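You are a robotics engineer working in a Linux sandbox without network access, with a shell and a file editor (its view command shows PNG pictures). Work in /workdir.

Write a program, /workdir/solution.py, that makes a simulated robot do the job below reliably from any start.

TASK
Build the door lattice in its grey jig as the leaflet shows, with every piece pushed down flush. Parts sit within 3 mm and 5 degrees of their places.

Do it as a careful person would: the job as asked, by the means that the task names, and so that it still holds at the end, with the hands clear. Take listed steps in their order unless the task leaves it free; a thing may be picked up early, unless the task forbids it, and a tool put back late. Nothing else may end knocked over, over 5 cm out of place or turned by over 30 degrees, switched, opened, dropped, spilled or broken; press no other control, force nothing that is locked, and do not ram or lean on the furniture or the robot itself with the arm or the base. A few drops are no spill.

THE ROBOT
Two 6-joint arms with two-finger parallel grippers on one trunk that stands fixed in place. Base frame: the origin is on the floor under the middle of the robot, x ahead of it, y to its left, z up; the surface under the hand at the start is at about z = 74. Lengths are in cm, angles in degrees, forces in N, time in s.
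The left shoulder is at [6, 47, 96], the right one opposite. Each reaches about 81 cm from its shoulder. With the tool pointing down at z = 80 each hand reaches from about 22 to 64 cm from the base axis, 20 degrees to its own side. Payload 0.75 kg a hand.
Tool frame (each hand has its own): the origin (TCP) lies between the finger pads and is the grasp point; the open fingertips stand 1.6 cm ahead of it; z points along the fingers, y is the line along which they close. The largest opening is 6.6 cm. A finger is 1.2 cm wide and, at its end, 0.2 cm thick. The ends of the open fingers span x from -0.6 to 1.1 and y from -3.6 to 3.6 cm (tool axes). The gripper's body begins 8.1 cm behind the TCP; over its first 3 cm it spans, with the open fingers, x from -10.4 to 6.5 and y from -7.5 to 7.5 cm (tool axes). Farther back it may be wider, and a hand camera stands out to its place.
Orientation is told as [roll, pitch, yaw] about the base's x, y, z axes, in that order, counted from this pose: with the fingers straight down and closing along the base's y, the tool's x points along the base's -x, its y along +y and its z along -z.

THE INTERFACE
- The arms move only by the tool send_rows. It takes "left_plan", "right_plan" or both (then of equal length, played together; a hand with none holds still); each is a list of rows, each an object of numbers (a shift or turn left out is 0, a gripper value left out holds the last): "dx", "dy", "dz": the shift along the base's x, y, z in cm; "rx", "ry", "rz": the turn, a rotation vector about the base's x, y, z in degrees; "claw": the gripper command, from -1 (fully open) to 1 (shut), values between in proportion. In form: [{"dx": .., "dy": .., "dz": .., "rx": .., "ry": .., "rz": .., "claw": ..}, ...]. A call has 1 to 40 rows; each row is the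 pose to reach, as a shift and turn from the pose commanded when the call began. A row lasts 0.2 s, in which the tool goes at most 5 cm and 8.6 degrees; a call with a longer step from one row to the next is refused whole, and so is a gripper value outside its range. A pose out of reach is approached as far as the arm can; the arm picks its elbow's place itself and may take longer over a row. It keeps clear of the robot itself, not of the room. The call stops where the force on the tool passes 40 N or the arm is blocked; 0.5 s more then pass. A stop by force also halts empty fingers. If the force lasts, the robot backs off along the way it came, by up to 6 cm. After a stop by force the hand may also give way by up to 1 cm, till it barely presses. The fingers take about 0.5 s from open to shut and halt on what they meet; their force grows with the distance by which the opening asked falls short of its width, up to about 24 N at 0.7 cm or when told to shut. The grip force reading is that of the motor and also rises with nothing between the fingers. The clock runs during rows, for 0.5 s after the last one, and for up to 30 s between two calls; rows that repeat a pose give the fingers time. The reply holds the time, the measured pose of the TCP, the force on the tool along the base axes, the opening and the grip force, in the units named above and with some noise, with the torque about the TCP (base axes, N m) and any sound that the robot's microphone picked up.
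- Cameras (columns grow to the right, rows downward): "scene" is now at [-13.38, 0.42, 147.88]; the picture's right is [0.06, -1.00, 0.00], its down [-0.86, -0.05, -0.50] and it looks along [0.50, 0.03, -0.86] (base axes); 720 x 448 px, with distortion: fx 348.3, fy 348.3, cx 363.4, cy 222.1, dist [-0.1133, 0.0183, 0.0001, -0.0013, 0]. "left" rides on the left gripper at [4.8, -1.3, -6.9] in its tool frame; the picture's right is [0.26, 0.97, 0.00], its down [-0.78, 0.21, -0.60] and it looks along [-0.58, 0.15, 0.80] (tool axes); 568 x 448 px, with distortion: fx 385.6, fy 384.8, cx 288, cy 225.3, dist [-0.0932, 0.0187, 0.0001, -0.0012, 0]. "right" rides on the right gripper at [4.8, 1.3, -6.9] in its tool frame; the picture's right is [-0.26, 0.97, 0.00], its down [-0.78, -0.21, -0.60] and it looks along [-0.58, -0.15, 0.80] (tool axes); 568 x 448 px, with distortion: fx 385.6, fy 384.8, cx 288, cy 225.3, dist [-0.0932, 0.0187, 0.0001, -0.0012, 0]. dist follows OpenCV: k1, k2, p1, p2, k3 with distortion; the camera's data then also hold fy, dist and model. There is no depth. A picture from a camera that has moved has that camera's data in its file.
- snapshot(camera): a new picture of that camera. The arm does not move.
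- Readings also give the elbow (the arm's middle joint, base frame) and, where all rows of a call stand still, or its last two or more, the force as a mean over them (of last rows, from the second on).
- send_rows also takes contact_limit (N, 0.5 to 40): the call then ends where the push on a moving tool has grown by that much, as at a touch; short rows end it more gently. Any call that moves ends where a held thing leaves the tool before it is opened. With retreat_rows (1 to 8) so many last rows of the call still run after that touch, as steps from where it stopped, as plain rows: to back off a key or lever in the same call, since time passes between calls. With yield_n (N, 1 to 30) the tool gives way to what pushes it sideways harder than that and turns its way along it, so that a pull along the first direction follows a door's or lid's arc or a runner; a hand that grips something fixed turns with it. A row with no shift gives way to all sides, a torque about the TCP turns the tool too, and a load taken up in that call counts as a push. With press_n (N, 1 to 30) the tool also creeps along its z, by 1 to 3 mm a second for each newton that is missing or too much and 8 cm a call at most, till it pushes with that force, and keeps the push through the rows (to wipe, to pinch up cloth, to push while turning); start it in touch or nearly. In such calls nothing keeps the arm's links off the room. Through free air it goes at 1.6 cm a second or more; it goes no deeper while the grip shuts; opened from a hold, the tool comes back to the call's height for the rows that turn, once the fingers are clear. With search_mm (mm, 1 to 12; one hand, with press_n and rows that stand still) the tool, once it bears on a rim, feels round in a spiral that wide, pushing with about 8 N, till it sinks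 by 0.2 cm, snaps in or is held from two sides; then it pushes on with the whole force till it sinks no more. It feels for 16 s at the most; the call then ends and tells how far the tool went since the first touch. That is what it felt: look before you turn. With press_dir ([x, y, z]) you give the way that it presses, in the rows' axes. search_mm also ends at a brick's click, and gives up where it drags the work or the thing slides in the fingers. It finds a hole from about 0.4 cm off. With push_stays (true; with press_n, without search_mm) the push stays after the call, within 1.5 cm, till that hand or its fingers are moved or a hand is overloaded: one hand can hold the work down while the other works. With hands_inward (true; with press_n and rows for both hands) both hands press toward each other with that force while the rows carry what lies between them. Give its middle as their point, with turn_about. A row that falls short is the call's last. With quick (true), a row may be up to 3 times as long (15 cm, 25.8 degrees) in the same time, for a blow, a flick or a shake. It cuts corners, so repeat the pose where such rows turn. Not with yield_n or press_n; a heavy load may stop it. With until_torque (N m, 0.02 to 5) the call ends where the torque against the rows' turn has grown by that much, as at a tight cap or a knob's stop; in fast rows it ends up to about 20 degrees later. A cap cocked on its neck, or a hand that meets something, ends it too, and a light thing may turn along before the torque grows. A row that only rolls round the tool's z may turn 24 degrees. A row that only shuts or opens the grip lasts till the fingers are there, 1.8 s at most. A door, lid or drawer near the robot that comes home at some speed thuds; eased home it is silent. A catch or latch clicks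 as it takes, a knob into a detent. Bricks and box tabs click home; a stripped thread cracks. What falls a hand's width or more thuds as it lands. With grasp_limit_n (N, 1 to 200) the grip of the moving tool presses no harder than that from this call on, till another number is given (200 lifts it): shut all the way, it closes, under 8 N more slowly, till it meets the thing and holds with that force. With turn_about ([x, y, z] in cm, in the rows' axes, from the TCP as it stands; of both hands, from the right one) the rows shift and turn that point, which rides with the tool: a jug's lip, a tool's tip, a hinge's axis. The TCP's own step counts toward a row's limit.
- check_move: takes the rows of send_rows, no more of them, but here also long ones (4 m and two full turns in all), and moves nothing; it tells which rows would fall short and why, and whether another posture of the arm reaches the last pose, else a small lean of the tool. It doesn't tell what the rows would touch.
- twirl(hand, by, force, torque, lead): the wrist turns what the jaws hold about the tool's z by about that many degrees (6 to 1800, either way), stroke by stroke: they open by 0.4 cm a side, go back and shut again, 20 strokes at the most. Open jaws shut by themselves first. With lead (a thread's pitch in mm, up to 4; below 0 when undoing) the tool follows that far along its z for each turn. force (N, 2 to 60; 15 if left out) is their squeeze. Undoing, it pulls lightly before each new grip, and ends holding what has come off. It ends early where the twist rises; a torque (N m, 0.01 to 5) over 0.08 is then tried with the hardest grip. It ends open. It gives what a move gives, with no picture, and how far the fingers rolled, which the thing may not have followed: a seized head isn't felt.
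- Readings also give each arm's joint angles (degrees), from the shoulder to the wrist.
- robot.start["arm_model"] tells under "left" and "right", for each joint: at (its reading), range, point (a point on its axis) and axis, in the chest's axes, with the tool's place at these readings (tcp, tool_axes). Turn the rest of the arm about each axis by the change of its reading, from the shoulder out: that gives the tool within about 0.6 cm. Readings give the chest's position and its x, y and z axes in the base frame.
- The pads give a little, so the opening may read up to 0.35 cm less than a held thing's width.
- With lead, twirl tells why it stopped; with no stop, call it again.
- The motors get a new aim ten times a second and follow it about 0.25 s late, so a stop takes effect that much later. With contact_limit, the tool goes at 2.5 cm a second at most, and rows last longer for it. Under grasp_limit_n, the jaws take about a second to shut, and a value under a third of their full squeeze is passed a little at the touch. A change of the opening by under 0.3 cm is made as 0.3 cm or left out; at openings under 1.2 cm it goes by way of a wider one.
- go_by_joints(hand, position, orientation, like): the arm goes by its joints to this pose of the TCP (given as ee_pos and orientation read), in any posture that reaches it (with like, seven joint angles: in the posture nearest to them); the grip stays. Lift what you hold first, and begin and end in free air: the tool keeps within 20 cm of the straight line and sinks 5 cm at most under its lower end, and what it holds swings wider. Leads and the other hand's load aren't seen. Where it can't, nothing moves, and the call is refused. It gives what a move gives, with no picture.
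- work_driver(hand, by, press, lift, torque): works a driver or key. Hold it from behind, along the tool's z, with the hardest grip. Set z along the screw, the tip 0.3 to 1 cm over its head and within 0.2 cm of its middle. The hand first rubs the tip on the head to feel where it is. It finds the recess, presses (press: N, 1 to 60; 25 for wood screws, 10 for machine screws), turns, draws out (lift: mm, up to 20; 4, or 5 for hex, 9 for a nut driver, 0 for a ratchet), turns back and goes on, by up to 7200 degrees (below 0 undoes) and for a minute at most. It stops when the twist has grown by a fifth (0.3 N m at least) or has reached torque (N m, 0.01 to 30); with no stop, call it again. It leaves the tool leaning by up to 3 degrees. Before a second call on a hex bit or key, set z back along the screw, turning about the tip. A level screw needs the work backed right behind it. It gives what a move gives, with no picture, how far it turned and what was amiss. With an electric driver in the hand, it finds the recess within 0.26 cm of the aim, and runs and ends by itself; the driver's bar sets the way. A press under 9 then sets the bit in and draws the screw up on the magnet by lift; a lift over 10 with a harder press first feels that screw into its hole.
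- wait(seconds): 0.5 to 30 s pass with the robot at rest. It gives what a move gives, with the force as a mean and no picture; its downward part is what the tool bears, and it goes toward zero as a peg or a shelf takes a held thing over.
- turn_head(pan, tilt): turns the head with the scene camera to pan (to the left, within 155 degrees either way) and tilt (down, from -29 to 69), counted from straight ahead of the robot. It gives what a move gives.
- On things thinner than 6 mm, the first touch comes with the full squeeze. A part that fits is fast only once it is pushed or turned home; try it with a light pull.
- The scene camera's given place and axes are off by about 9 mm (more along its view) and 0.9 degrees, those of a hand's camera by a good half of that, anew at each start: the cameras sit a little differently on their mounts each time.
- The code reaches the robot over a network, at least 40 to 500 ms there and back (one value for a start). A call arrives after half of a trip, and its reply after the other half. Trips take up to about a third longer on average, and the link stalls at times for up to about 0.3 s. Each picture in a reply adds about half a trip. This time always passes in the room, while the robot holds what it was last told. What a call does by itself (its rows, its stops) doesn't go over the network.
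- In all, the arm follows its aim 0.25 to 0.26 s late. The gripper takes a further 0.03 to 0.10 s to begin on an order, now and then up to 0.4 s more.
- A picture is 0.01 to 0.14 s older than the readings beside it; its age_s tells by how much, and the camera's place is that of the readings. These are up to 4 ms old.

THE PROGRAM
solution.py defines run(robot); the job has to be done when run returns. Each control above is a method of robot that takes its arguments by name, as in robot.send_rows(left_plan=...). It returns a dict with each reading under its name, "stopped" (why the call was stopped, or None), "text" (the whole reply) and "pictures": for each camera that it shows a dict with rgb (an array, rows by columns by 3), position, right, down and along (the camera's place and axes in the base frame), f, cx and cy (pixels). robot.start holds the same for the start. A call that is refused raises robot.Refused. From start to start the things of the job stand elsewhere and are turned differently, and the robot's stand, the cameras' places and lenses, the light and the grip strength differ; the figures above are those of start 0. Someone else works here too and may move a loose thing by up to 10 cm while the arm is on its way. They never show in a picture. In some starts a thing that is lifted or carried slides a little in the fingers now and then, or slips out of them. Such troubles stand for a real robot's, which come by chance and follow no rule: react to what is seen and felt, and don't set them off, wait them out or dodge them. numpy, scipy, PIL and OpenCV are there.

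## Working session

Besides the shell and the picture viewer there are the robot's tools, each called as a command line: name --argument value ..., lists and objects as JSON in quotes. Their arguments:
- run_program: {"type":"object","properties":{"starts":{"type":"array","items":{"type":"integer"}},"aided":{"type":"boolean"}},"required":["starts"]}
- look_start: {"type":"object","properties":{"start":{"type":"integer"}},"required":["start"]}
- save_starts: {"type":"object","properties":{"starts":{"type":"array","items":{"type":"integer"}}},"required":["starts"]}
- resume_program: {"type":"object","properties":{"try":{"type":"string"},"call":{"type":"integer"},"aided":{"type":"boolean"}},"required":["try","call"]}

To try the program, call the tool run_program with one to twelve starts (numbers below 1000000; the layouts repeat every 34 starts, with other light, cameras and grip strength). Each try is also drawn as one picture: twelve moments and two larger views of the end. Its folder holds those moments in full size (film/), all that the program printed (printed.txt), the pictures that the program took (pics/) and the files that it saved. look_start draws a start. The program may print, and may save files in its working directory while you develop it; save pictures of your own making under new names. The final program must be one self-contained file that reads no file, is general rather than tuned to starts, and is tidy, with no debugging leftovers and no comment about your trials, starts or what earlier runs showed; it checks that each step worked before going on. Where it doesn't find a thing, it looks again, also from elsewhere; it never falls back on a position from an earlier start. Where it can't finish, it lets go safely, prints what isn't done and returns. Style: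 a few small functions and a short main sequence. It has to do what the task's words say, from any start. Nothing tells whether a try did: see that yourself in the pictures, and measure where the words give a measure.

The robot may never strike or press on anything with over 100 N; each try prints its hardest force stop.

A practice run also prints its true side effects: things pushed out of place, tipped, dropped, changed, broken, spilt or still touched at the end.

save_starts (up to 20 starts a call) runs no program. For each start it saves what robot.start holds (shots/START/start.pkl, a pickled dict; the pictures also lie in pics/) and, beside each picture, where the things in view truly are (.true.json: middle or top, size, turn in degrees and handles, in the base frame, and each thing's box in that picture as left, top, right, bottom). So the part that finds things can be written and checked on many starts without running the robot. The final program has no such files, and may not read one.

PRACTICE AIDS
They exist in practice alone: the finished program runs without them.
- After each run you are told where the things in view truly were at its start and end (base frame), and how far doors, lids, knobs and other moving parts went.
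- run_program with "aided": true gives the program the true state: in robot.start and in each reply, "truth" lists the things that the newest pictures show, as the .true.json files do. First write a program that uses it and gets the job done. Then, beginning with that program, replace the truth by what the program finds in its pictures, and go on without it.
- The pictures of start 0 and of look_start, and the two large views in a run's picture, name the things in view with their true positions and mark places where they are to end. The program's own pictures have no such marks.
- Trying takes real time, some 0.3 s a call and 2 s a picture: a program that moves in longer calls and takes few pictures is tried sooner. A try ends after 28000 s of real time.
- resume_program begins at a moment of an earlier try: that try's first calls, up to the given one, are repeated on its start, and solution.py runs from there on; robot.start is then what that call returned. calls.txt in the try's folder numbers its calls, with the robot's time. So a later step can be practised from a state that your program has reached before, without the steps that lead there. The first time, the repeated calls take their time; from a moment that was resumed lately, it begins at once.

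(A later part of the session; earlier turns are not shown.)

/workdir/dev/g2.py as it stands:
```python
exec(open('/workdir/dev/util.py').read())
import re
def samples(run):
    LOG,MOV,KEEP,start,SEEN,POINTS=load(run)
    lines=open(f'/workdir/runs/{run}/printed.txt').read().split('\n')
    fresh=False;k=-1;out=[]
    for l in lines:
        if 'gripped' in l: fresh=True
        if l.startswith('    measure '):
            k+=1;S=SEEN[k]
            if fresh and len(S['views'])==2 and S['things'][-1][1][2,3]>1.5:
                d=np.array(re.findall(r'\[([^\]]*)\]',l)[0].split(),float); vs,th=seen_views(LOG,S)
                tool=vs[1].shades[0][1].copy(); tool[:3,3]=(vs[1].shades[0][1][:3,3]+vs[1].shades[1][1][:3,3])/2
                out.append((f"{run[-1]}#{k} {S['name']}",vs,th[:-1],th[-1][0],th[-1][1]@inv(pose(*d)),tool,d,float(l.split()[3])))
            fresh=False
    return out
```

```bash
cd /workdir; cat src/30_arm.py src/40_survey.py
```

```text
# ------------------------------------------------------------------------------------ the arms

DOWN = np.diag([-1.0, 1.0, -1.0, 1.0])
UPPER_ARM, FOREARM, HAND = (5.955, 0, 30), 30.0, 19.98
FULL_OPENING = 6.6
ROW_KEYS = ('dx', 'dy', 'dz', 'rx', 'ry', 'rz')
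MODEL_SPREAD = np.r_[[2.5] * 6, 0.03, 0.15, [0.5] * 2, [2.0] * 3, 0.15, 0.15, [0.08] * 3, [0.4] * 3]
SOFTNESS = np.array([0.18, 0.18, 0.18, 0.87, 0.57, 2.0])
LOWEST_AIM, HIGHEST_AIM = [-174, -100, 13, -174, 4, -174], [174, 69.9, 176, 174, 125, 174]


def hand_pose(tip, yaw=0.0, lean=0.0, cross=0.0):
    """The tool with its fingertips at tip, turned by yaw, leaning ahead by lean and to its left by cross."""
    return pose(*tip, rz=yaw) @ pose(rx=cross) @ pose(ry=-lean) @ DOWN @ pose(*-TIP)


def links(q):
    """Elbow, wrist and tool, seen from the shoulder, for the six joint angles."""
    elbow = pose(rz=q[0]) @ pose(ry=q[1]) @ pose(*UPPER_ARM, ry=q[2])
    wrist = elbow @ pose(z=FOREARM, rz=q[3])
    return elbow, wrist, wrist @ pose(ry=q[4]) @ pose(z=HAND, rz=q[5])


def joint_angles(tool):
    """The joint angles for a tool pose seen from the shoulder; the arm is stretched if it is too far."""
    wrist = tool[:3, 3] - HAND * tool[:3, 2]
    upper, crank = norm(UPPER_ARM), np.arctan2(UPPER_ARM[0], UPPER_ARM[2])
    bend = np.arccos(np.clip((wrist @ wrist - upper ** 2 - FOREARM ** 2) / (2 * upper * FOREARM), -1, 1))
    tilt = np.arctan2(norm(wrist[:2]), wrist[2]) - np.arctan2(FOREARM * np.sin(bend), upper + FOREARM * np.cos(bend))
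    waist, shoulder, elbow = heading(wrist), np.degrees(tilt - crank), np.degrees(bend + crank)
    M = inv(pose(rz=waist) @ pose(ry=shoulder + elbow)) @ tool
    return np.array([waist, shoulder, elbow, heading(M[:2, 2]), np.degrees(np.arccos(np.clip(M[2, 2], -1, 1))),
                     heading((-M[2, 0], M[2, 1]))])


def slack(q):
    """How many degrees the arm stays inside the range in which it moves well."""
    return min(70 - q[1], (q[2] - 18) / 2, 165 - q[2], 120 - abs(q[3]), (q[4] - 12) / 2, 120 - q[4], 168 - abs(q[5]))


def sag(q, softness):
    """How far shoulder, elbow and wrist give under the arm's own weight."""
    elbow, wrist, tool = links(q)
    hand = tool[:3, 3] - 9 * tool[:3, 2]
    out = pose(rz=q[0])[:3, 0]
    weight = np.cross(hand - wrist[:3, 3], (0, 0, -0.07))
    loads = (0.14 * wrist[:3, 3] @ out - 8, 0.11 * (wrist - elbow)[:3, 3] @ out - 3.3,
             weight @ wrist[:3, 2], weight @ wrist[:3, 1])
    return np.r_[0, softness * loads, 0]


def droop_and_friction(q):
    """How far each joint hangs from its aim, and how much farther friction holds it back."""
    load = sag(q, np.ones(4))
    return ([0, 1.467, 0.615, 0.03, -0.05, -0.05] + load * [0, 0.166, 0.132, 0.87, 0.565, 0],
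            [0.28, 0.83, 0.37, 0.12, 0.06, 0.23] + load * [0, 0.052, 0, 0, 0.2, 0])


def fingers(tool, opening, finger=FINGER_SHADE):
    return [(finger, tool @ pose(y=opening / 2)), (finger, tool @ pose(y=-opening / 2) @ np.diag([1, -1, 1, 1]))]


class Arm:
    """One arm. Its joint readings are off, so it learns from its camera where its hand truly is."""

    def __init__(self, robot, side):
        self.robot, self.side, self.sign = robot, side, 1 if side == 'left' else -1
        start = robot.start
        self.shoulder = np.add(start['chest position'], start['arm_model'][side]['point'][1]).round()
        self.note(start)
        self.aim, self.strain, self.stopped = self.q.copy(), np.zeros(6), False
        self.given_camera = inv(self.read_tool(self.q)) @ View(start['pictures'][side]).read
        self.camera = self.given_camera
        self.jig, self.model, self.sightings = np.eye(4), np.zeros(len(MODEL_SPREAD)), []

    def note(self, reply):
        axes = Rotation.from_euler('xyz', reply[f'{self.side}_orientation'], degrees=True).as_matrix()
        self.q = joint_angles(frame(axes, reply[f'{self.side}_ee_pos'] - self.shoulder) @ DOWN)
        self.opening, self.posture = reply[f'{self.side}_grip_width'], list(reply[f'{self.side}_joint angles'])

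    def read_tool(self, q):
        return pose(*self.shoulder) @ links(q)[2]

    def mount(self, model):
        """The shoulder in the jig's frame."""
        return inv(self.jig) @ pose(*self.shoulder + model[10:13], *model[13:15])

    def tool(self, q=None, model=None):
        """Where the tool truly is, now or at other joint readings."""
        q, model = self.q if q is None else q, self.model if model is None else model
        return self.mount(model) @ links(q + model[:6] + sag(q, model[6:10]))[2] @ pose(*model[15:])

    def joints(self, tool):
        """The joint readings at which the tool truly has this pose."""
        q = joint_angles(inv(self.mount(self.model)) @ tool @ inv(pose(*self.model[15:]))) - self.model[:6]
        return q - sag(q, self.model[6:10])

    def tip(self):
        return carry(self.tool(), TIP)

    def learn(self, view):
        """Fits the arm's errors to all that its camera has seen, this view included."""
        def residuals(model):
            return np.concatenate([change(self.tool(q, model), tool) / ([0.03] * 3 + [0.08] * 3)
                                   for q, tool in self.sightings] + [model / MODEL_SPREAD])

        self.sightings.append((self.q, view.at @ inv(self.camera)))
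        self.model = least_squares(residuals, self.model, loss='soft_l1', f_scale=2, x_scale=MODEL_SPREAD, max_nfev=12).x

    def snapshot(self):
        """A new picture of the hand's camera, placed where the arm believes it is."""
        view = View(self.robot.snapshot(camera=self.side)['pictures'][self.side])
        view.at = self.tool() @ self.camera
        view.shades = fingers(self.tool(), self.opening)
        return view

    def send(self, aims, opening=None, **options):
        """Plays rows of joint aims and notes where the arm got to."""
        rows = [self.aim]
        for aim in np.clip(aims, LOWEST_AIM, HIGHEST_AIM):
            step = change(self.read_tool(rows[-1]), self.read_tool(aim))
            rows += list(np.linspace(rows[-1], aim, int(max(norm(step[:3]) / 4, norm(step[3:]) / 7.5)) + 2)[1:])
        for first in range(1, len(rows), 40):
            start, batch = self.read_tool(self.aim), rows[first:first + 40]
            plan = [dict(zip(ROW_KEYS, change(start, self.read_tool(q)).tolist())) for q in batch]
            if opening is not None:
                plan[0]['claw'] = float(np.clip(1 - 2 * opening / FULL_OPENING, -1, 1))
            reply = self.robot.send_rows(**{f'{self.side}_plan': plan}, **options)
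            self.note(reply)
            self.aim = batch[-1]
            if reply['stopped']:
                self.aim, self.strain, self.stopped = self.q, np.zeros(6), True
                raise Trouble(f'the {self.side} arm was stopped')

    def jump(self, tool):
        """Goes by the joints through free air; after it the aim is known exactly."""
        q = self.joints(tool)
        goal = self.read_tool(q)
        angles = Rotation.from_matrix((goal @ DOWN)[:3, :3]).as_euler('xyz', degrees=True)
        self.note(self.robot.go_by_joints(hand=self.side, position=goal[:3, 3].tolist(),
                                          orientation=angles.tolist(), like=self.posture))
        self.aim, self.strain, self.stopped = q, np.zeros(6), False

    def recover(self):
        """After a stop, lifts the hand and makes sure of its aim again."""
        if self.stopped:
            self.move(self.above(7), pace=1)
            self.jump(self.tool())

    def in_reach(self, tool):
        """The pose, drawn toward the shoulder as far as it must be."""
        inward = unit((self.mount(self.model) - tool)[:3, 3] * [1, 1, 0])
        for _ in range(80):
            q = self.joints(tool)
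            if q[1] < 70.2 and q[2] > 16:
                break
            tool = pose(*0.2 * inward) @ tool
        return tool

    def path(self, start, goal, pace, rows=1):
        """Joint readings along the straight way of the fingertips, at about pace cm a row."""
        start, goal = start @ pose(*TIP), goal @ pose(*TIP)
        step = change(start, goal)
        count = int(np.ceil(max(norm(step[:3]) / pace, norm(step[3:]) / min(6, 4 * pace), rows)))
        return [self.joints(self.in_reach(changed(start, step * k / count) @ pose(*-TIP))) for k in range(1, count + 1)]

    def led(self, way, forces=(0, 0, 0)):
        """Aims that run ahead of the joint readings in a way by as much as friction holds each joint back.

        With forces (N), they run farther ahead, so that the fingertips come to push like that."""
        droop, friction = droop_and_friction(self.q)
        aims, last = [], self.q
        lead = np.clip((self.aim - self.strain + droop - last) / friction, -1, 1)
        for q, self.strain in zip(way, np.broadcast_to(forces, (len(way), 3)) @ self.levers(way[-1]).T * SOFTNESS):
            droop, friction = droop_and_friction(q)
            lead, last = np.clip(lead + (q - last) / 0.04, -1, 1), q
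            aims.append(q + lead * friction - droop + self.strain)
        return aims

    def levers(self, q):
        """The torque on each joint for a force of 1 N at the fingertips, along each axis."""
        tips = [carry(self.tool(q + step), TIP) for step in np.r_[np.zeros((1, 6)), np.eye(6)] * np.degrees(0.001)]
        return 10 * (tips[1:] - tips[0])

    def move(self, *tools, pace=2.0, opening=None):
        """Moves through these poses, to within some millimetres."""
        way, start = [], self.tool()
        for tool in tools:
            way += self.path(start, tool, pace)
            start = tool
        self.send(self.led(way), opening)

    def above(self, level):
        """The tool straight above where it is, with its fingertips at least at a level."""
        return raised(self.tool(), max(level - self.tip()[2], 0))

    def grip(self, opening, rows=3, **options):
        self.send([self.aim] * rows, opening, **options)

    def settle(self, tool, within=0.1, tries=4):
        """Comes down on a pose in free air, and sets the fingertips right by the readings."""
        shift = np.zeros(3)
        for _ in range(tries):
            self.move(pose(*shift) @ raised(tool, 0.3), pose(*shift) @ tool, pace=0.15)
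            miss = self.tip() - carry(tool, TIP)
            print('      settle', miss)  # DEBUG
            if norm(miss * [1, 1, 0.7]) < within:
                break
            shift -= 0.5 * miss
        return norm(miss)

    def rest(self):
        """Takes the strain off the joints, so that they do not creep."""
        self.send([self.aim] * 2)

    def body(self):
        """The hand, as it hides things from the other cameras."""
        return fingers(self.tool(), self.opening) + [(PALM, self.tool())]


# ------------------------------------------------------------------------------------ finding the bench

def find_jig(view, things):
    """The jig's pose in the base frame, from a picture of the scene camera; None if it does not show."""
    grid, table = 0.25, 74.0
    xs, ys = np.arange(15, 105, grid), np.arange(-70, 75, grid)
    top = view.from_above(xs, ys, table + 1.5)
    brightness = top.sum(2) + 1
    wood = np.clip(12 * (top[..., 0] - top[..., 2]) / brightness, -1, 1) * (brightness > 150)
    offsets = np.stack(np.meshgrid(np.arange(-24, 24, grid), np.arange(-36, 50, grid), [0], indexing='ij'), -1)[:, :, 0]
    best = []
    for yaw in np.arange(-15, 15.1, 1.5):
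        x, y, _ = np.moveaxis(carry(pose(rz=-yaw), offsets), -1, 0)
        pattern = sum(weight * ((x > x0 - m) & (x < x1 + m) & (y > y0 - m) & (y < y1 + m))
                      for x0, x1, y0, y1 in TRAYS for weight, m in ((2, 0), (-1, 2.5)))
        _, score, _, (column, row) = cv2.minMaxLoc(cv2.matchTemplate(wood, pattern.astype(np.float32), cv2.TM_CCORR))
        best.append((score, xs[row] + 24, ys[column] + 36, yaw))
    _, x, y, yaw = max(best)
    view.at = inv(pose(x, y, table - TABLE, rz=yaw)) @ view.read
    search_camera(view, things, [1, 1, 1.5, 0.3, 0.3, 1], blur=3)
    if fit_camera(view, things, (2,) * 6, (3, 2, 2)) < 0.5:
        return None
    jig = six(view.read @ inv(view.at))
    sight = jig[:3] - view.read[:3, 3]
    return pose(*view.read[:3, 3] + sight * (table - TABLE - view.read[2, 3]) / sight[2], rz=jig[5])


def find_fingers(arm):
    """Finds where the hand's camera sits, from the fingertips in its picture."""
    backdrop = (Shape('jig', [box(-200, 200, -200, 200, 20, 21)]), np.eye(4))
    for opening in (6.6, 5.5, 4.5):
        arm.grip(opening)
        view = arm.snapshot()
        view.at, view.shades = arm.given_camera, []
        things = fingers(np.eye(4), arm.opening, FINGER_POINT) + [backdrop]
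        for spread, blur in ((0.7, 25), (0.25, 6)):
            search_camera(view, things, [spread] * 3 + [0.01] * 3, blur)
        if fit_camera(view, things, [0.5] * 3 + [0.15] * 3, (6, 3, 2, 2)) > 0.48:
            arm.camera = view.at
            return arm.grip(FULL_OPENING)
    raise Trouble(f'the {arm.side} camera does not show its fingers')


SURVEY = [((-8, 8, 14), -35, 10, 0), ((-8, 4, 9), -10, 15, -10), ((2, 6, 7), -40, 38, 0), ((-2, 10, 7), -90, 25, 15),
          ((-6, 2, 6), 0, 35, 0), ((-9, 8, 6), -70, 0, 0), ((-14, 14, 8), -20, 0, 0), ((-12, 24, 9), -50, 15, 0)]


def calibrate(arm, things):
    """Looks at the jig from a round of poses, and learns from that where the hand truly is."""
    for (x, y, z), yaw, lean, cross in SURVEY:
        arm.move(hand_pose((x, y * arm.sign, z), yaw * arm.sign, lean, cross * arm.sign))
        if arm.camera is arm.given_camera:
            find_fingers(arm)
        view = arm.snapshot()
        doubt = 0.5 ** len(arm.sightings)
        if doubt > 0.1:
            search_camera(view, things, np.array([1.6] * 3 + [3.0] * 3) * doubt, max(12 * doubt, 4))
        share = fit_camera(view, things, (1,) * 3 + (2,) * 3, (5, 3, 2))
        if share > 0.55:
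            arm.learn(view)
    if len(arm.sightings) < 5:
        raise Trouble(f'the {arm.side} camera does not show the jig')
```

```bash
cd /workdir; cat src/50_holds.py src/60_bench.py
```

```text
# ------------------------------------------------------------------------------------ ways to hold

class Hold:
    """A way to hold a piece, on its +x half: the tool's pose in the piece's frame, and the width between the pads."""

    def __init__(self, spot, yaw, lean, span, gap, depth, cost):
        sine = np.sin(np.radians(lean))
        self.tool = hand_pose((*spot, HEIGHT / 2 - depth + 0.48 * sine), yaw, lean)
        self.span, self.gap, self.cost = span, gap, cost + (lean / 25) ** 2
        self.lengthwise = yaw % 180 == 90
        self.note = (*np.round(spot, 1).tolist(), yaw, lean, round(span, 2))  # DEBUG


def holds(piece):
    """Across the piece; or, with a finger in an upturned lap, along it, so that the hand may lean across."""
    strip = piece.kind == 'strip'
    for lean in (0, 10, 20, 25, 30, 34, 38, 41, 44):
        ahead = 0.45 * np.cos(np.radians(lean)) * min(lean / 20, 1)
        for way in (1, -1):
            if piece.is_ring:
                for back in (0, 0.7, 1.3):
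                    yield Hold((0, -way * back), 90 * way, lean, piece.width, 1.4, 1.05, back)
                yield Hold((0, 0), 45 * way, lean, RING_FLATS, 0.68, 1.05, 8)
                continue
            for x in (1.0 * piece.laps_up, 1.4, 2.0, 2.7) if strip else (0, 1.5, 5.2, 6.7, 8.0):
                yield Hold((x, 0), 90 - 90 * way, lean, piece.width, 1.2, 1.05, x / (3 if strip else 6))
            if piece.laps_up:
                start, end = (piece.width / 2 + PLAY if strip else lap_cuts()[-1]), piece.length / 2
                yield Hold(((start + end) / 2, way * ahead), 90 * way, lean, end - start, 0.2 if strip else 0.7, 0.7, 10)


def askew(piece, along=0.0, aside=0.0, up=0.0, swing=0.0, tilt=0.0, roll=0.0):
    """A pose close to a place. Its far end may swing aside and tilt up by some more cm; it rolls on a bottom edge."""
    end, edge = pose(piece.length / 2), pose(0, np.sign(roll) * piece.width / 2, -HEIGHT / 2)
    pitch, yaw = np.degrees([tilt / piece.length, -swing / piece.length])
    return pose(along, aside, up) @ end @ pose(ry=pitch, rz=yaw) @ inv(end) @ edge @ pose(rx=-roll) @ inv(edge)


def room(arm, tool):
    """How far inside its range the arm is at a pose, or less than nothing if its camera would touch down."""
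    x, y, z = carry(tool, (6.5, 0, -5.7))
    ground = 0.7 if max(abs(x), abs(y)) < 15.5 else -0.2 if x > -15.5 else TABLE + HEIGHT
    return slack(arm.joints(tool)) if z > ground + 0.25 else -1


class Leg:
    """One trip of a piece in one hand; turn tells which of its like ends or sides is held."""

    def __init__(self, cost=np.inf, arm=None, hold=None, turn=None, goal=None, last=False):
        self.cost, self.arm, self.hold, self.turn, self.goal, self.last = cost, arm, hold, turn, goal, last


def effort(arm, tool):
    least = room(arm, tool)
    return 4 / (least + 1) + abs(arm.joints(tool)[5]) / 150 if least > 0 else np.inf


def best_leg(arms, piece, source, goal, last):
    """The cheapest arm and hold that reach a piece at both poses."""
    best = Leg()
    for hold in sorted(holds(piece), key=lambda hold: hold.cost):
        for arm in arms if hold.cost < best.cost else ():
            first, k = min((effort(arm, source @ turn @ hold.tool), k) for k, turn in enumerate(piece.turns))
            for turn in piece.turns if first < np.inf else ():
                cost = hold.cost + first + effort(arm, raised(goal, 0.8 * last) @ turn @ hold.tool)
                if cost < best.cost:
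                    best = Leg(cost, arm, hold, piece.turns[k], goal @ turn, last)
    return best


def stopovers(piece):
    """Poses on the free mat in front of the jig, which both arms reach."""
    return [pose(-20 + piece.is_bar, 0, TABLE + HEIGHT / 2, rz=yaw) for yaw in ((90,) if piece.is_bar else (90, 0, 45, 135))]


def next_leg(arms, piece):
    """Who carries the piece next, how, and where to: to its place, or to the mat for another hold."""
    legs = [best_leg(arms, piece, piece.at, piece.place, True)]
    for stop in stopovers(piece) if legs[0].cost > 7 else ():
        legs.append(best_leg(arms, piece, piece.at, stop, False))
        legs[-1].cost += 3 + best_leg(arms, piece, stop, piece.place, True).cost
    leg = min(legs, key=lambda leg: leg.cost)
    if leg.cost == np.inf:
        raise Trouble(f'no hand reaches {piece.name}')
    return leg


# ------------------------------------------------------------------------------------ the bench

LOOKOUTS = [(14, -33), (-18, -28), (0, -35), (0, 0), (-20, 0), (0, -18), (0, 26), (-20, 24), (-5, -48)]


class Bench:
    """The two arms and what they know of the pieces."""

    def __init__(self, robot):
        self.robot, self.pieces = robot, kit()
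        self.arms = [Arm(robot, 'left'), Arm(robot, 'right')]

    def things(self, but=None):
        return BENCH + [(piece.shape, piece.at) for piece in self.pieces if piece is not but and not piece.lost]

    def other(self, arm):
        return self.arms[arm is self.arms[0]]

    def park(self, arm):
        """Takes a hand out of the way."""
        rest = hand_pose((-20, 36 * arm.sign, 18), -20 * arm.sign)
        arm.recover()
        if norm(change(arm.tool(), rest)[:3]) > 3:
            arm.move(arm.above(8), rest, pace=3)

    def clear(self):
        """Lets go of whatever the hands may hold, and takes them away."""
        for arm in sorted(self.arms, key=lambda arm: arm.tip()[2]):
            arm.grip(min(arm.opening + 0.6, FULL_OPENING))
            self.park(arm)

    def survey(self):
        """Finds the jig, and lets each arm learn its way about it."""
        for arm in self.arms:
            arm.jump(hand_pose((36, 38 * arm.sign, 96), -20 * arm.sign))
        for pan, tilt in ((0, 48), (-6, 42), (6, 54), (0, 36)):
            self.robot.turn_head(pan=pan, tilt=tilt)
            jig = find_jig(View(self.robot.snapshot(camera='scene')['pictures']['scene']), self.things())
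            if jig is not None:
                break
        else:
            raise Trouble('the jig does not show')
        for arm in self.arms:
            arm.jig = jig
        for arm in self.arms:
            calibrate(arm, self.things())
            self.park(arm)

    def watch(self, arm, point, distance=30):
        """Turns a free hand's camera on a point."""
        way = (point - arm.mount(arm.model)[:3, 3]) * [1, 1, 0]
        back, height = norm(way) - np.clip(norm(way) - 0.83 * distance, 24, 56), 8 + 0.28 * distance
        tool = hand_pose((0, 0, 0), 0, np.clip(heading((height, back)) - 36, -20, 30))
        tool = pose(rz=heading(way) - heading((tool @ arm.camera)[:3, 2])) @ tool
        tool = pose(*point - back * unit(way) + (0, 0, height) - (tool @ arm.camera)[:3, 3]) @ tool
        if norm(change(arm.tool(), tool)[:3]) > 1.5 or arm.opening < 6:
            if arm.tip()[2] < 3:
                arm.move(arm.above(4), pace=1)
            arm.move(arm.above(5), tool, pace=3, opening=FULL_OPENING)

    def look(self, arm, piece):
        """A picture from a hand, with its camera placed by the other things that are known."""
        arm.rest()
        view = arm.snapshot()
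        shades = view.shades + self.other(arm).body()
        view.shades = shades + [(piece.shape, piece.at)]
        first = view.at  # DEBUG
        share = fit_camera(view, self.things(piece), (0.04,) * 3 + (0.1,) * 3, (3, 2))
        print('    look', arm.side, round(share, 2), six(inv(first) @ view.at))  # DEBUG
        view.shades = shades
        return view

    def views(self, piece, point, distance=30):
        """Pictures of a point from both hands."""
        for arm in sorted(self.arms, key=lambda arm: norm(arm.tip() - point)):
            self.watch(arm, point, distance)
        return [self.look(arm, piece) for arm in self.arms]

    def measure(self, piece, views, guesses, spread, least=0.6):
        """Looks for the piece near some guessed poses; gives whether it shows there."""
        at, share = locate(views, self.things(piece), piece.shape, guesses, spread)
        print('    measure', piece.name, round(share, 2), six(inv(guesses[0]) @ at), six(at))  # DEBUG
        keep(piece.name, views, self.things(piece) + [(piece.shape, at)])  # DEBUG
        if share > least:
            piece.at = at
        return share > least

    def confirm(self, piece, arm):
        """Makes sure, from close by, that the piece still lies where it did."""
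        self.park(self.other(arm))
        self.watch(arm, piece.at[:3, 3], 24 if piece.is_bar else 18)
        piece.lost = not self.measure(piece, [self.look(arm, piece)], [piece.at], piece.spread(0.3, 0.2, 0.02), 0.45)
        return not piece.lost

    def inspect(self, piece):
        """Sees how the piece sits in its place."""
        views = self.views(piece, piece.place[:3, 3])
        guesses = [raised(piece.place, height) for height in (0, 0.45, 0.9, 1.35)] + [piece.at]
        piece.lost = not (self.measure(piece, views, guesses, piece.spread(0.2, 0.1, 0.35), 0.65) or
                          self.measure(piece, views, guesses, piece.spread(0.6, 0.5, 0.5)))
        if not piece.lost and piece.is_flush():
            piece.at = raised(piece.place, max(piece.misfit()[1].mean(), 0))

    def find(self, piece):
        """Seeks a piece by its colour: around where it was last known to be, then all over the mat."""
        for x, y in [piece.at[:2, 3], *LOOKOUTS]:
            for _ in range(2):
                views = self.views(piece, np.array([x, y, -0.5]))
                maps = [evidence(view, self.things(piece), piece.kind) for view in views]
                at, score = search_colour(views, maps, piece.core, pose(x, y, -0.5), np.array([8, 8, 1, 3, 4, 60]))
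                print('    seek', piece.name, round(x, 1), round(y, 1), round(score, 2), six(at))  # DEBUG
                far, (x, y) = norm(at[:2, 3] - (x, y)) > 5, at[:2, 3]
                if score < 0.4 or not far:
                    break
            guesses = [at @ pose(along, rx=roll) for roll in ((0,) if piece.is_ring else (0, 90, -90))
                       for along in ((-1.5, 0, 1.5) if piece.is_bar else (0,))]
            if score > 0.4 and self.measure(piece, views, guesses, piece.spread(0.6, 0.5, 0.5)):
                piece.lost = False
                return
        raise Trouble(f'{piece.name} is nowhere to be seen')
```

```bash
cd /workdir; cat src/70_moves.py src/80_main.py; cat dev/e12.py dev/mk.py dev/hook.py
```

```text
# ------------------------------------------------------------------------------------ handling a piece

CARRY_LEVEL = 3.0


class Grip:
    """A piece in a hand, on its way to the goal of a leg."""

    def __init__(self, bench, piece, leg):
        self.bench, self.piece, self.arm, self.hold, self.goal = bench, piece, leg.arm, leg.hold, leg.goal
        self.held, self.place, self.push = inv(self.hold.tool), {}, {}

    def take(self, source):
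        """Closes the fingers on the piece and lifts it."""
        arm, hold = self.arm, self.hold
        grasp = source @ hold.tool
        arm.move(arm.above(4), raised(grasp, CARRY_LEVEL + 1 - source[2, 3]), raised(grasp, 2), opening=hold.span + hold.gap)
        arm.settle(raised(grasp, 1.3), 0.08 if hold.gap < 1 else 0.2)
        arm.move(grasp, pace=0.2)
        arm.grip(0, rows=5, grasp_limit_n=200)
        self.held = pose(*six(inv(arm.tool()) @ grasp) * [1, 0, 1, 0, 1, 0]) @ self.held
        print('      gripped', arm.opening, six(inv(arm.tool()) @ grasp))  # DEBUG
        self.check()
        arm.move(raised(arm.tool(), 1), pace=0.3)
        arm.move(raised(arm.tool(), max(CARRY_LEVEL - 1 - source[2, 3], 0)), pace=1)

    def holds_it(self):
        return -0.3 < self.arm.opening - self.hold.span < 0.15

    def check(self):
        if not self.holds_it():
            raise Trouble(f'{self.piece.name} is not in the fingers')

    def bring(self):
        """Carries the piece above its goal; gives whether the hand could set it there as it now holds it."""
        self.arm.move(raised(self.arm.tool(), max(CARRY_LEVEL - (self.arm.tool() @ self.held)[2, 3], 0)),
                      raised(self.goal, CARRY_LEVEL - self.goal[2, 3]) @ inv(self.held))
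        self.sight()
        return room(self.arm, raised(self.goal, 0.8) @ inv(self.held)) > -0.5

    def sight(self):
        """Sees with both cameras how the piece lies in the fingers."""
        bench, piece = self.bench, self.piece
        self.check()
        bench.watch(bench.other(self.arm), self.goal[:3, 3] + (0, 0, 1.5), 33)
        self.follow()
        views = [bench.look(arm, piece) for arm in (bench.other(self.arm), self.arm)]
        closing = np.abs(self.held[1, :3])
        spread = np.r_[0.3 - 0.2 * closing, 0.5 + closing * (1.5 if piece.is_bar else 4)]
        if any(bench.measure(piece, views, [self.arm.tool() @ self.held], spread * k, 0.55) for k in (1, 3)):
            self.held = inv(self.arm.tool()) @ piece.at

    def follow(self):
        self.piece.at = self.arm.tool() @ self.held

    def tool(self):
        return self.goal @ askew(self.piece, **self.place) @ inv(self.held)

    def offset(self):
        return six(inv(self.goal) @ self.arm.tool() @ self.held)

    def height(self):
        """How far the piece stands above its goal, at the fingers."""
        spot = inv(self.held) @ pose(*TIP)
        return (self.arm.tool() @ self.held @ spot - self.goal @ spot)[2, 3]

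    def force(self):
        return self.goal[:3, :3] @ [self.push['ahead'], self.push['left'], -self.push['down']]

    def hover(self, **place):
        self.place, self.push = place, dict(ahead=0, left=0, down=0)
        self.arm.settle(self.tool(), 0.15)

    def go(self, pace=0.15, **steps):
        """Steers the piece through places near its goal, and with pushes (N); gives its height."""
        way, forces = [], []
        for values in np.broadcast(*steps.values(), [0]):
            start, force = self.tool(), self.force()
            for name, value in zip(steps, values):
                (self.push if name in self.push else self.place)[name] = value
            rows = self.arm.path(start, self.tool(), pace, 1 + norm(self.force() - force) / 3)
            way += rows
            forces += list(np.linspace(force, self.force(), len(rows) + 1)[1:])
        self.arm.send(self.arm.led(way, forces))
        print('      go', *[f'{k}={np.array(v).round(2)}' for k, v in steps.items()], '->', self.offset(), round(self.height(), 2))  # DEBUG
        return self.height()

    def work_down(self, level, tries, crosswise=True, press=3.0):
        """Pushes the piece down to a level; where it sticks, it is rubbed to and fro ever harder."""
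        size, strokes = 0, np.array([[1, -1, 0, 0, 0], [0, 0, 1, -1, 0]] if crosswise else [[1, -1, 0], [0, 0, 0]])
        for _ in range(tries):
            before = self.height()
            if before < level:
                break
            self.go(up=max(before - 0.15, -0.1), down=press)
            if size:
                rub = min(0.5 * (size + 1), 2.2) * strokes
                self.go(along=0.2 * strokes[0], aside=0.2 * strokes[1], ahead=rub[0], left=rub[1], pace=0.1)
            size += self.height() > before - 0.1
        return self.height() < level

    def ease(self):
        self.go(up=self.height(), ahead=0, left=0, down=0)

    def loosen(self):
        self.arm.grip(self.hold.span + 0.22)

    def shake_down(self, up=None):
        """Pushes the loose bar from side to side between the fingers, so that it drops where it fits."""
        self.go(up=up or 0.3 - carry(self.goal @ inv(self.held), TIP)[2] + 0.48 * abs(self.hold.tool[2, 0]),
                aside=[0, 0.4, -0.4, 0.35, -0.35, 0], swing=[0, 0, 0, 0.2, 0.2, 0], pace=0.18)

    def let_go(self):
        self.arm.grip(self.hold.span + min(self.hold.gap, 0.5))
        self.arm.move(raised(self.arm.tool(), 2), pace=0.4)


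def set_down(grip):
    grip.bring()
    grip.hover(up=0.4)
    grip.go(up=-0.15, pace=0.1)
    grip.piece.at = grip.goal


def seat_lower_bar(grip):
    """One end drops in first; the bar is pushed home against it, always to the left, and the other end follows."""
    left = np.sign(grip.goal[1, 0])
    grip.hover(along=-0.25 * left, up=1.2)
    grip.loosen()
    grip.shake_down()
    grip.arm.grip(0, rows=5, grasp_limit_n=5)
    grip.go(along=[0.4 * left, 0.1 * left])
    grip.loosen()
    grip.shake_down()


def seat_far_bar(grip):
    """Held by one end, the bar feels for the far pocket first, then for the near one."""
    grip.hover(along=0.3, up=1.5, tilt=-0.2)
    grip.go(up=1.4, swing=[0, 0.7, -0.7, 0.4, 0], tilt=[-0.9, -1.0, -1.2, -1.4, -1.4], pace=0.05)
    grip.go(along=-0.35, up=1.3, tilt=-1.3)
    for _ in range(4):
        if grip.go(up=0.3, tilt=-0.3, aside=[0, 0.6, -0.6, 0], swing=[0, -0.6, 0.6, 0]) < 0.25:
            break


def seat_upper_bar(grip):
    """The laps feel for the lower bars; let loose, the bar then finds its pockets."""
    grip.hover(up=1.9)
    grip.work_down(1.0, 7, crosswise=False)
    grip.ease()
    grip.loosen()
    grip.shake_down(0.9)


def seat_in_cell(grip):
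    """Lowered level into its cell, the piece is rubbed till it sinks into the mouth of its joints."""
    grip.hover(up=2.0)
    grip.go(up=1.05, pace=0.1)
    grip.work_down(1.3, 5, press=2)
    grip.ease()


def insert(grip):
    """Brings a piece into its joints; gives whether it may be let go there."""
    piece = grip.piece
    for _ in range(3):
        if not grip.bring():
            break
        if piece.is_bar:
            (seat_upper_bar if not piece.laps_up else seat_far_bar if grip.hold.lengthwise else seat_lower_bar)(grip)
            piece.at = grip.goal
            return True
        seat_in_cell(grip)
        grip.sight()
        if piece.has_entered():
            return True
    return False


def put_aside(grip):
    """Sets a piece that has shifted in the fingers down on the mat, to be taken anew."""
    grip.arm.recover()
    grip.bench.park(grip.bench.other(grip.arm))
    goals = [stop @ turn for stop in stopovers(grip.piece) for turn in grip.piece.turns]
    grip.goal = min(goals, key=lambda goal: effort(grip.arm, goal @ inv(grip.held)))
    set_down(grip)


def carry_piece(bench, piece):
    """Takes a piece one leg nearer to its place."""
    leg = next_leg(bench.arms, piece)
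    print(piece.name, leg.arm.side, leg.hold.note, leg.last, round(leg.cost, 1))  # DEBUG
    if not bench.confirm(piece, leg.arm):
        return
    grip, placed = Grip(bench, piece, leg), False
    try:
        grip.take(piece.at @ leg.turn)
        checkpoint(piece.name + ' held', bench, grip)  # DEBUG
        if not leg.last:
            set_down(grip)
        elif insert(grip):
            placed = True
        else:
            put_aside(grip)
    except Trouble:
        grip.follow()
        if not grip.holds_it():
            raise
        put_aside(grip)
    grip.let_go()
    if placed:
        bench.inspect(piece)


# ------------------------------------------------------------------------------------ pushing flush

def pointer(arms, spot, yaws):
    """The arm and tool pose that press most upright on a spot, with the lowest edge of the fingertips."""
    ways = []
    for arm in arms:
        for lean in (0, 10, 15, 20, 25, 30, 35, 40, 44):
            for yaw in yaws:
                tool = hand_pose(spot, yaw, lean) @ pose(x=-0.48 * (lean > 0))
                least = min(room(arm, tool), room(arm, raised(tool, 2)))
                if least > 1.5:
                    ways.append((lean / 10 + 8 / least + abs(yaw) / 200, arm, tool))
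    return min(ways, key=lambda way: way[0])[1:] if ways else None


def press(arm, tool, opening, height, most):
    """Comes down with the fingertips on a piece of some height, and pushes ever harder toward a pose."""
    arm.move(arm.above(4), raised(tool, 3.3), opening=opening)
    arm.settle(raised(tool, height + 0.5), 0.12)
    for force in (2, 9, 16, most, most):
        way = arm.path(arm.tool(), raised(tool, max(height - 0.2, 0)), 0.15, 4)
        pushed = np.linalg.lstsq(arm.levers(way[-1]), arm.strain / SOFTNESS, rcond=None)[0]
        arm.send(arm.led(way, np.linspace(pushed, (0, 0, -force), len(way))))
        *stray, height = change(tool, arm.tool())[:3]
        print('      press', force, (arm.tool() - tool)[:3, 3])  # DEBUG
        if force > 15 and height < 0.08 or force > 5 and norm(stray) > 0.35:
            break
    arm.move(raised(tool, 3), pace=0.5)


def push(bench, piece, first, most):
    """One push: in the middle of a piece that has just entered level, else toward its highest end."""
    heights = piece.misfit()[1]
    level = first and np.ptp(heights) < 0.4
    both_tips = level and piece.is_ring
    out = 2.2 if not piece.is_bar else OUTER
    if level:
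        out = 0.8 if piece.kind == 'strip' and piece.laps_up else 0
    for share in (1,) if piece.is_ring else (1, 0.85, 0.65, 0.45):
        spot = share * out * unit(piece.ends[heights.argmax()]) + (0, 0, HEIGHT / 2)
        x, y, z = carry(piece.aligned(), spot)
        flush = carry(piece.place, spot)
        way = pointer(bench.arms, flush, (-45, 45) if both_tips else range(-90, 91, 15))
        if way:
            arm, tool = way
            print('   push', piece.name, arm.side, spot, six(tool @ DOWN)[3:], most)  # DEBUG
            bench.park(bench.other(arm))
            return press(arm, tool, 4.2 * both_tips, max(z - flush[2], 0.1), most)


def push_home(bench, piece):
    """Pushes and looks in turn; gives False once the piece has stopped giving way."""
    idle = 0
    for turn in range(9):
        before = piece.misfit()[1].mean()
        push(bench, piece, turn == 0, 24 + 3 * idle)
        bench.inspect(piece)
        if piece.lost or piece.is_flush() or not piece.has_entered():
            return True
        idle = idle + 1 if piece.misfit()[1].mean() > before - 0.06 else 0
        if idle == 3:
            break
    return False


# ------------------------------------------------------------------------------------ the job

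ATTEMPTS = 9


def install(bench, piece):
    """Does whatever the piece needs next, as the pictures show it, till it sits flush."""
    jammed = False
    for _ in range(ATTEMPTS):
        if piece.lost:
            bench.find(piece)
        if piece.is_flush(0.28 if jammed else 0.17):
            return
        if not piece.stands():
            raise Trouble(f'{piece.name} has fallen over')
        try:
            if piece.has_entered() and not jammed:
                jammed = not push_home(bench, piece)
            else:
                jammed = False
                carry_piece(bench, piece)
        except Trouble as trouble:
            print(f'{piece.name}: {trouble}')
            piece.lost = True
            bench.clear()
    raise Trouble(f'{piece.name} does not go in')


def risen_pieces(bench):
    """Looks over the whole lattice; gives the pieces that do not sit flush."""
    views = bench.views(bench.pieces[0], np.zeros(3), 38)
    for piece in bench.pieces:
        bench.measure(piece, views, [piece.at, raised(piece.at, 0.45)], piece.spread(0.05, 0.05, 0.2), 0.7)
    return [piece for piece in bench.pieces if not piece.is_flush(0.2)]


def build(bench):
    for piece in bench.pieces:
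        install(bench, piece)
        checkpoint(piece.name + ' done', bench)  # DEBUG
    for piece in risen_pieces(bench):
        bench.inspect(piece)
        if not piece.lost and not piece.is_flush():
            push_home(bench, piece)
def main(robot):
    b = restore(robot)
    if b is None:
        b = Bench(robot); b.survey(); checkpoint('cal', b)
    bad = []
    for piece in b.pieces:
        try:
            install(b, piece)
            checkpoint(piece.name + ' done', b)
        except Trouble as t:
            print('GAVE UP', t); bad.append(str(t)); b.clear()
            if piece.is_bar or len(bad) > 3: break
    if not bad:
        r = risen_pieces(b); print('RISEN', [p.name for p in r])
    b.clear()
    print('BAD', bad, 'calls', Spy.n)
# mk.py experiment [run point]
import sys,glob,pickle,base64,zlib,py_compile
state=None
if len(sys.argv)>2:
    d=glob.glob(f'/workdir/runs/{int(sys.argv[2]):03d}_*')[0] if '_' not in sys.argv[2] else '/workdir/runs/'+sys.argv[2]
    raw=pickle.load(open(d+'/log.pkl','rb'))[5][sys.argv[3]]
    state=base64.b64encode(zlib.compress(raw)).decode(); print('resume',d.split('/')[-1],'call',pickle.loads(raw)['n'])
s=''.join(open(f).read() for f in sorted(glob.glob('/workdir/src/[1-8]*.py')))+open('/workdir/dev/hook.py').read()+f'STATE = {state!r}\n'+open(sys.argv[1]).read()
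open('/workdir/solution.py','w').write(s); py_compile.compile('/workdir/solution.py',doraise=True)


import pickle, time, base64, zlib
LOG, MOV, KEEP, SEEN, POINTS = [], [], {}, [], {}
class Spy:
    n = 0
    def __init__(s, robot): s.robot, s.start, s.Refused = robot, robot.start, robot.Refused
    def __getattr__(s, name):
        def call(**kw):
            r = getattr(s.robot, name)(**kw); Spy.n += 1
            if name == 'snapshot': pic = r['pictures'][kw['camera']]; LOG.append(dict(cam=kw['camera'], pic={k: v for k, v in pic.items() if k != 'rgb'}, n=Spy.n, key=pic['rgb'][::40, ::40].tobytes()))
            else: MOV.append(dict(name=name, n=Spy.n, r={k: v for k, v in r.items() if k.endswith(('pos', 'force', 'width', 'clock'))}))
            if r.get('stopped'): print('   STOP', Spy.n, r['stopped'])
            t = r.get('text', '')
            for line in t.split('\n'):
                if line.strip() and not line.strip().startswith(('left_', 'right_', 'left joints', 'right joints', 'stopped in', 'stops so far', 'clock', 'chest', 'head')) and name != 'snapshot': print('   SAYS', Spy.n, line[:200])
            return r
        return call
np.set_printoptions(precision=2, suppress=True, linewidth=220)
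def flat(things): return [(vars(s), at) for s, at in things]
def keep(name, views, things):
    print('      #', len(SEEN), 'call', Spy.n)
    SEEN.append(dict(name=name, n=Spy.n, things=flat(things), views=[dict(i=[k for k, l in enumerate(LOG) if l['key'] == v.rgb[::40, ::40].tobytes()][-1], at=v.at, shades=flat(v.shades)) for v in views]))
def checkpoint(name, bench, grip=None):
    while name in POINTS: name += '+'
    POINTS[name] = pickle.dumps(dict(n=Spy.n, grip=grip and dict(piece=bench.pieces.index(grip.piece), arm=bench.arms.index(grip.arm), hold=vars(grip.hold), goal=grip.goal, held=grip.held), arms=[{k: v for k, v in vars(a).items() if k != 'robot'} for a in bench.arms],
                                     pieces=[dict(at=p.at, lost=p.lost) for p in bench.pieces]))
    print('POINT', name, Spy.n)
def restore(robot):
    if STATE is None: return None
    S = pickle.loads(zlib.decompress(base64.b64decode(STATE))); Spy.n = S['n']
    b = Bench.__new__(Bench); b.robot = robot; b.arms = []; b.pieces = []
    for d in S['arms']:
        a = Arm.__new__(Arm); a.strain = np.zeros(6); a.stopped = False; a.posture = list(robot.start[d['side'] + '_joint angles']); vars(a).update(d); a.robot = robot; b.arms.append(a)
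    b.pieces = kit()
    for p, d in zip(b.pieces, S['pieces']): p.at = d['at']; p.lost = d.get('lost', False)
    if S.get('grip'):
        d = S['grip']; h = Hold.__new__(Hold); vars(h).update(d['hold'])
        b.grip = Grip(b, b.pieces[d['piece']], Leg(0, b.arms[d['arm']], h, None, d['goal'])); b.grip.held = d['held']
    return b
def run(robot):
    try: main(Spy(robot))
    except Exception:
        import traceback; print('CRASH', traceback.format_exc())
    finally: pickle.dump((LOG, MOV, KEEP, robot.start, SEEN, POINTS), open('log.pkl', 'wb'))
```

View /workdir/start0/pics/000_scene.png

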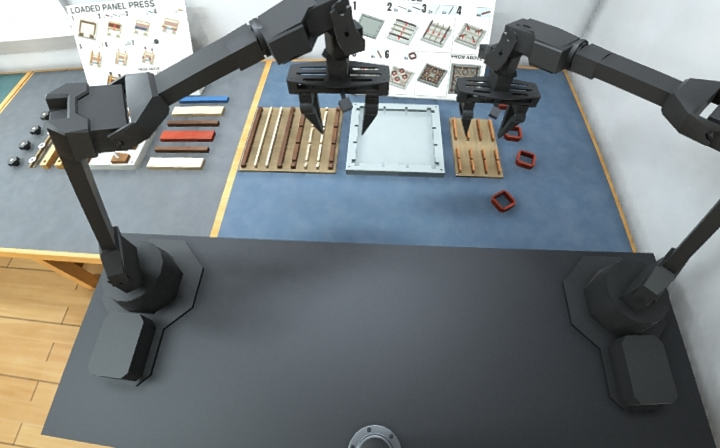

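```bash
cd /workdir; ls runs | tail -12; ls dev; cat dev/g3.py; cat dev/util.py
```

```text
028_start0
029_start0
030_start0
031_start0
032_start0
032_start1
032_start2
032_start3
032_start4
032_start5
032_start6
032_start7
a10.py
a11.py
a12.py
a13.py
a14.py
a5.py
a6.py
a7.py
a8.py
a9.py
an1.py
an2.py
an3.py
an4.py
base0.py
base1.py
c1.py
cam.py
e1.py
e10.py
e11.py
e12.py
e2.py
e3.py
e4.py
e5.py
e6.py
e7.py
e8.py
e9.py
edge.py
f1.py
f2.py
fit1.py
fit2.py
fit3.py
fit4.py
fit5.py
fr.py
fr2.py
fr3.py
g1.py
g2.py
g3.py
hook.py
j1.py
j2.py
kin.py
m1.py
m2.py
mk.py
mk.sh
mock.py
mont.py
p1.py
p2.py
pp.sh
r1.py
seen.py
showlog.py
util.py
z2.py
zoom.py
exec(open('/workdir/dev/g2.py').read())
def moved(shape,T):
    s=Shape('jig',[carry(T,b) for b in shape.blocks]); s.colour=shape.colour; return s
SP=np.array([.3,.05,.3,.2,3,.2])
for run in sys.argv[1:]:
    seen=set()
    for name,vs,th,shape,guess,tool,d,sh in samples(run):
        key=(name.split(' ',1)[1],round(guess[0,3]/5))
        if key in seen: continue
        seen.add(key)
        pad=tool@pose(*TIP)@pose(z=-.5); out=[]
        for P in (pose(),pose(.2,0,-.3,0,5,0),pose(-.3,0,-.2,0,-6,0)):
            s=moved(shape,P@inv(pad)@guess)
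            F,share=locate(vs,th,s,[pad],SP); out.append((share,six(inv(pad)@F@P)))
        e=[np.abs(o[1]-out[0][1])*[1,1,1,.02,.1,.1] for o in out[1:]]
        print(name,sh,'->',round(out[0][0],2),out[0][1],*[f'| {o[0]:.2f} {x.max():.2f}' for o,x in zip(out[1:],e)])
import glob,pickle,sys,time
for f in sorted(glob.glob('/workdir/src/[1-8]*.py')): exec(compile(open(f).read(),f,'exec'))
sys.path.insert(0,'/workdir/dev')
from mont import mont, plot
np.set_printoptions(precision=2,suppress=True,linewidth=220)
def rundir(n=None):
    return sorted(glob.glob('/workdir/runs/*_*'),key=lambda s:int(s.split('/')[-1].split('_')[0]))[-1] if n in (None,'-') else glob.glob(f'/workdir/runs/{int(n):03d}_*')[0]
def overlay(view,things,wanted=None,scale=2,flip=True,reach=2,text='',dots=True):
    o=Outline(view,things,wanted,4).match(reach); im=cv2.resize(view.rgb[:,:,::-1],None,fx=scale,fy=scale,interpolation=cv2.INTER_CUBIC)
    for p,h,w in zip(o.uv if dots else [],o.hits(),o.weight):
        cv2.circle(im,tuple(np.round(((p+.5)*scale-.5)*8).astype(int)),8,(255,0,0) if w==0 else (0,200,0) if h else (0,0,255),-1,cv2.LINE_AA,3)
    im=np.ascontiguousarray(im[::-1,::-1]) if flip else im
    cv2.putText(im,text,(5,25),0,0.7,(0,255,255),2); return im
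def unflat(L):
    out=[]
    for d,at in L:
        s=Shape.__new__(Shape); vars(s).update(d); out.append((s,at))
    return out
def load(n=None):
    d='/workdir/runs/'+n if isinstance(n,str) and '_' in n else rundir(n)
    L=pickle.load(open(d+'/log.pkl','rb'))
    fs=sorted((f for f in glob.glob(d+'/pics/*.png') if '/000_' not in f),key=lambda s:int(s.split('/')[-1].split('_')[0]))
    if len(fs)!=len(L[0]): print('PICS',len(fs),len(L[0]))
    for l,f in zip(L[0][::-1],fs[::-1]): l['file']=f
    return L
def picture(l):
    return l['pic'] if 'rgb' in l['pic'] else dict(l['pic'],rgb=cv2.imread(l['file'])[:,:,::-1].copy())
def seen_views(LOG,S):
    vs=[]
    for w in S['views']:
        v=View(picture(LOG[w['i']])); v.at=w['at']; v.shades=unflat(w['shades']); vs.append(v)
    return vs,unflat(S['things'])
def keep(*a): pass
```

```bash
cd /workdir; ls runs/032_start5 | head -20; grep -m3 SAYS runs/032_start5/printed.txt | cut -c1-300; grep -c . runs/032_start5/printed.txt; grep -n "bar 2" runs/032_start2/printed.txt | head -24 | cut -c1-170
```

```text
calls.txt
film
film.png
log.pkl
pics
printed.txt
solution.py
   SAYS 93 right hand out of reach, approached as far as the arm can: row 2 (row 2: the arm would meet the robot's body; short by 0.5 cm and 5.0 degrees)
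113
39:bar 2 left (0, 0, 0, 10, 0.6) False 10.5
41:    measure bar 2 0.98 [-0.    0.   -0.01  0.16 -0.06  0.05] [-0.5  21.03 -1.01  0.16 -0.06  0.05]
45:POINT bar 2 held 107
48:    measure bar 2 0.82 [0.05 0.06 0.06 2.66 0.01 0.18] [-19.23  -0.46   3.05   2.05  -2.31 -89.84]
55:bar 2 right (8.0, 0.0, 180, 34, 0.6) True 6.3
57:    measure bar 2 1.0 [ 0.02 -0.03 -0.02 -0.15  0.03  0.18] [-19.03  -0.02  -1.32  -0.09   0.14 -89.82]
61:POINT bar 2 held+ 130
64:    measure bar 2 0.65 [-0.13  0.08  0.17  1.34  0.4  -0.59] [  3.4   -0.05   3.14   1.36  -0.89 -90.69]
68:    measure bar 2 0.82 [ 0.13  0.01 -0.08  0.63 -0.54  0.02] [-19.04  -0.06   2.97   0.17  -1.04 -90.02]
72:bar 2 right (8.0, 0.0, 180, 34, 0.6) True 6.3
74:    measure bar 2 0.99 [-0.1  -0.   -0.02 -0.22  0.02 -0.12] [-19.     0.1   -1.32  -0.16   0.19 -90.12]
78:POINT bar 2 held++ 158
81:    measure bar 2 0.66 [-0.18  0.06  0.13  1.29  0.36 -0.55] [  3.45  -0.02   3.19   1.14  -0.75 -90.49]
85:    measure bar 2 0.83 [ 0.15  0.03 -0.05  0.26 -0.61 -0.04] [-19.15  -0.02   3.01  -0.18  -0.74 -89.84]
89:bar 2 right (8.0, 0.0, 180, 34, 0.6) True 6.3
91:    measure bar 2 0.99 [-0.03  0.05 -0.02 -0.18  0.03 -0.07] [-18.95   0.03  -1.32  -0.12   0.17 -90.07]
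95:POINT bar 2 held+++ 186
98:    measure bar 2 0.67 [-0.26  0.03  0.13  1.8   0.31 -0.54] [  3.4   -0.15   3.02   1.74  -1.11 -90.7 ]
102:    measure bar 2 0.8 [ 0.16  0.03 -0.67  0.27 -4.7   0.08] [-19.05  -0.27   2.37  -3.51  -3.73 -89.65]
107:bar 2 right (8.0, 0.0, 180, 34, 0.6) True 6.3
109:    measure bar 2 0.99 [-0.14 -0.   -0.02 -0.18  0.02  0.25] [-19.     0.14  -1.32  -0.12   0.16 -89.75]
114:POINT bar 2 held++++ 216
117:    measure bar 2 0.65 [-0.16  0.06  0.11  1.41  0.34 -0.38] [  3.34  -0.02   3.2    1.5   -0.85 -90.38]
121:    measure bar 2 0.84 [ 0.17  0.04 -0.03  0.06 -0.65 -0.15] [-19.03  -0.14   3.04  -0.23  -0.65 -90.19]
```

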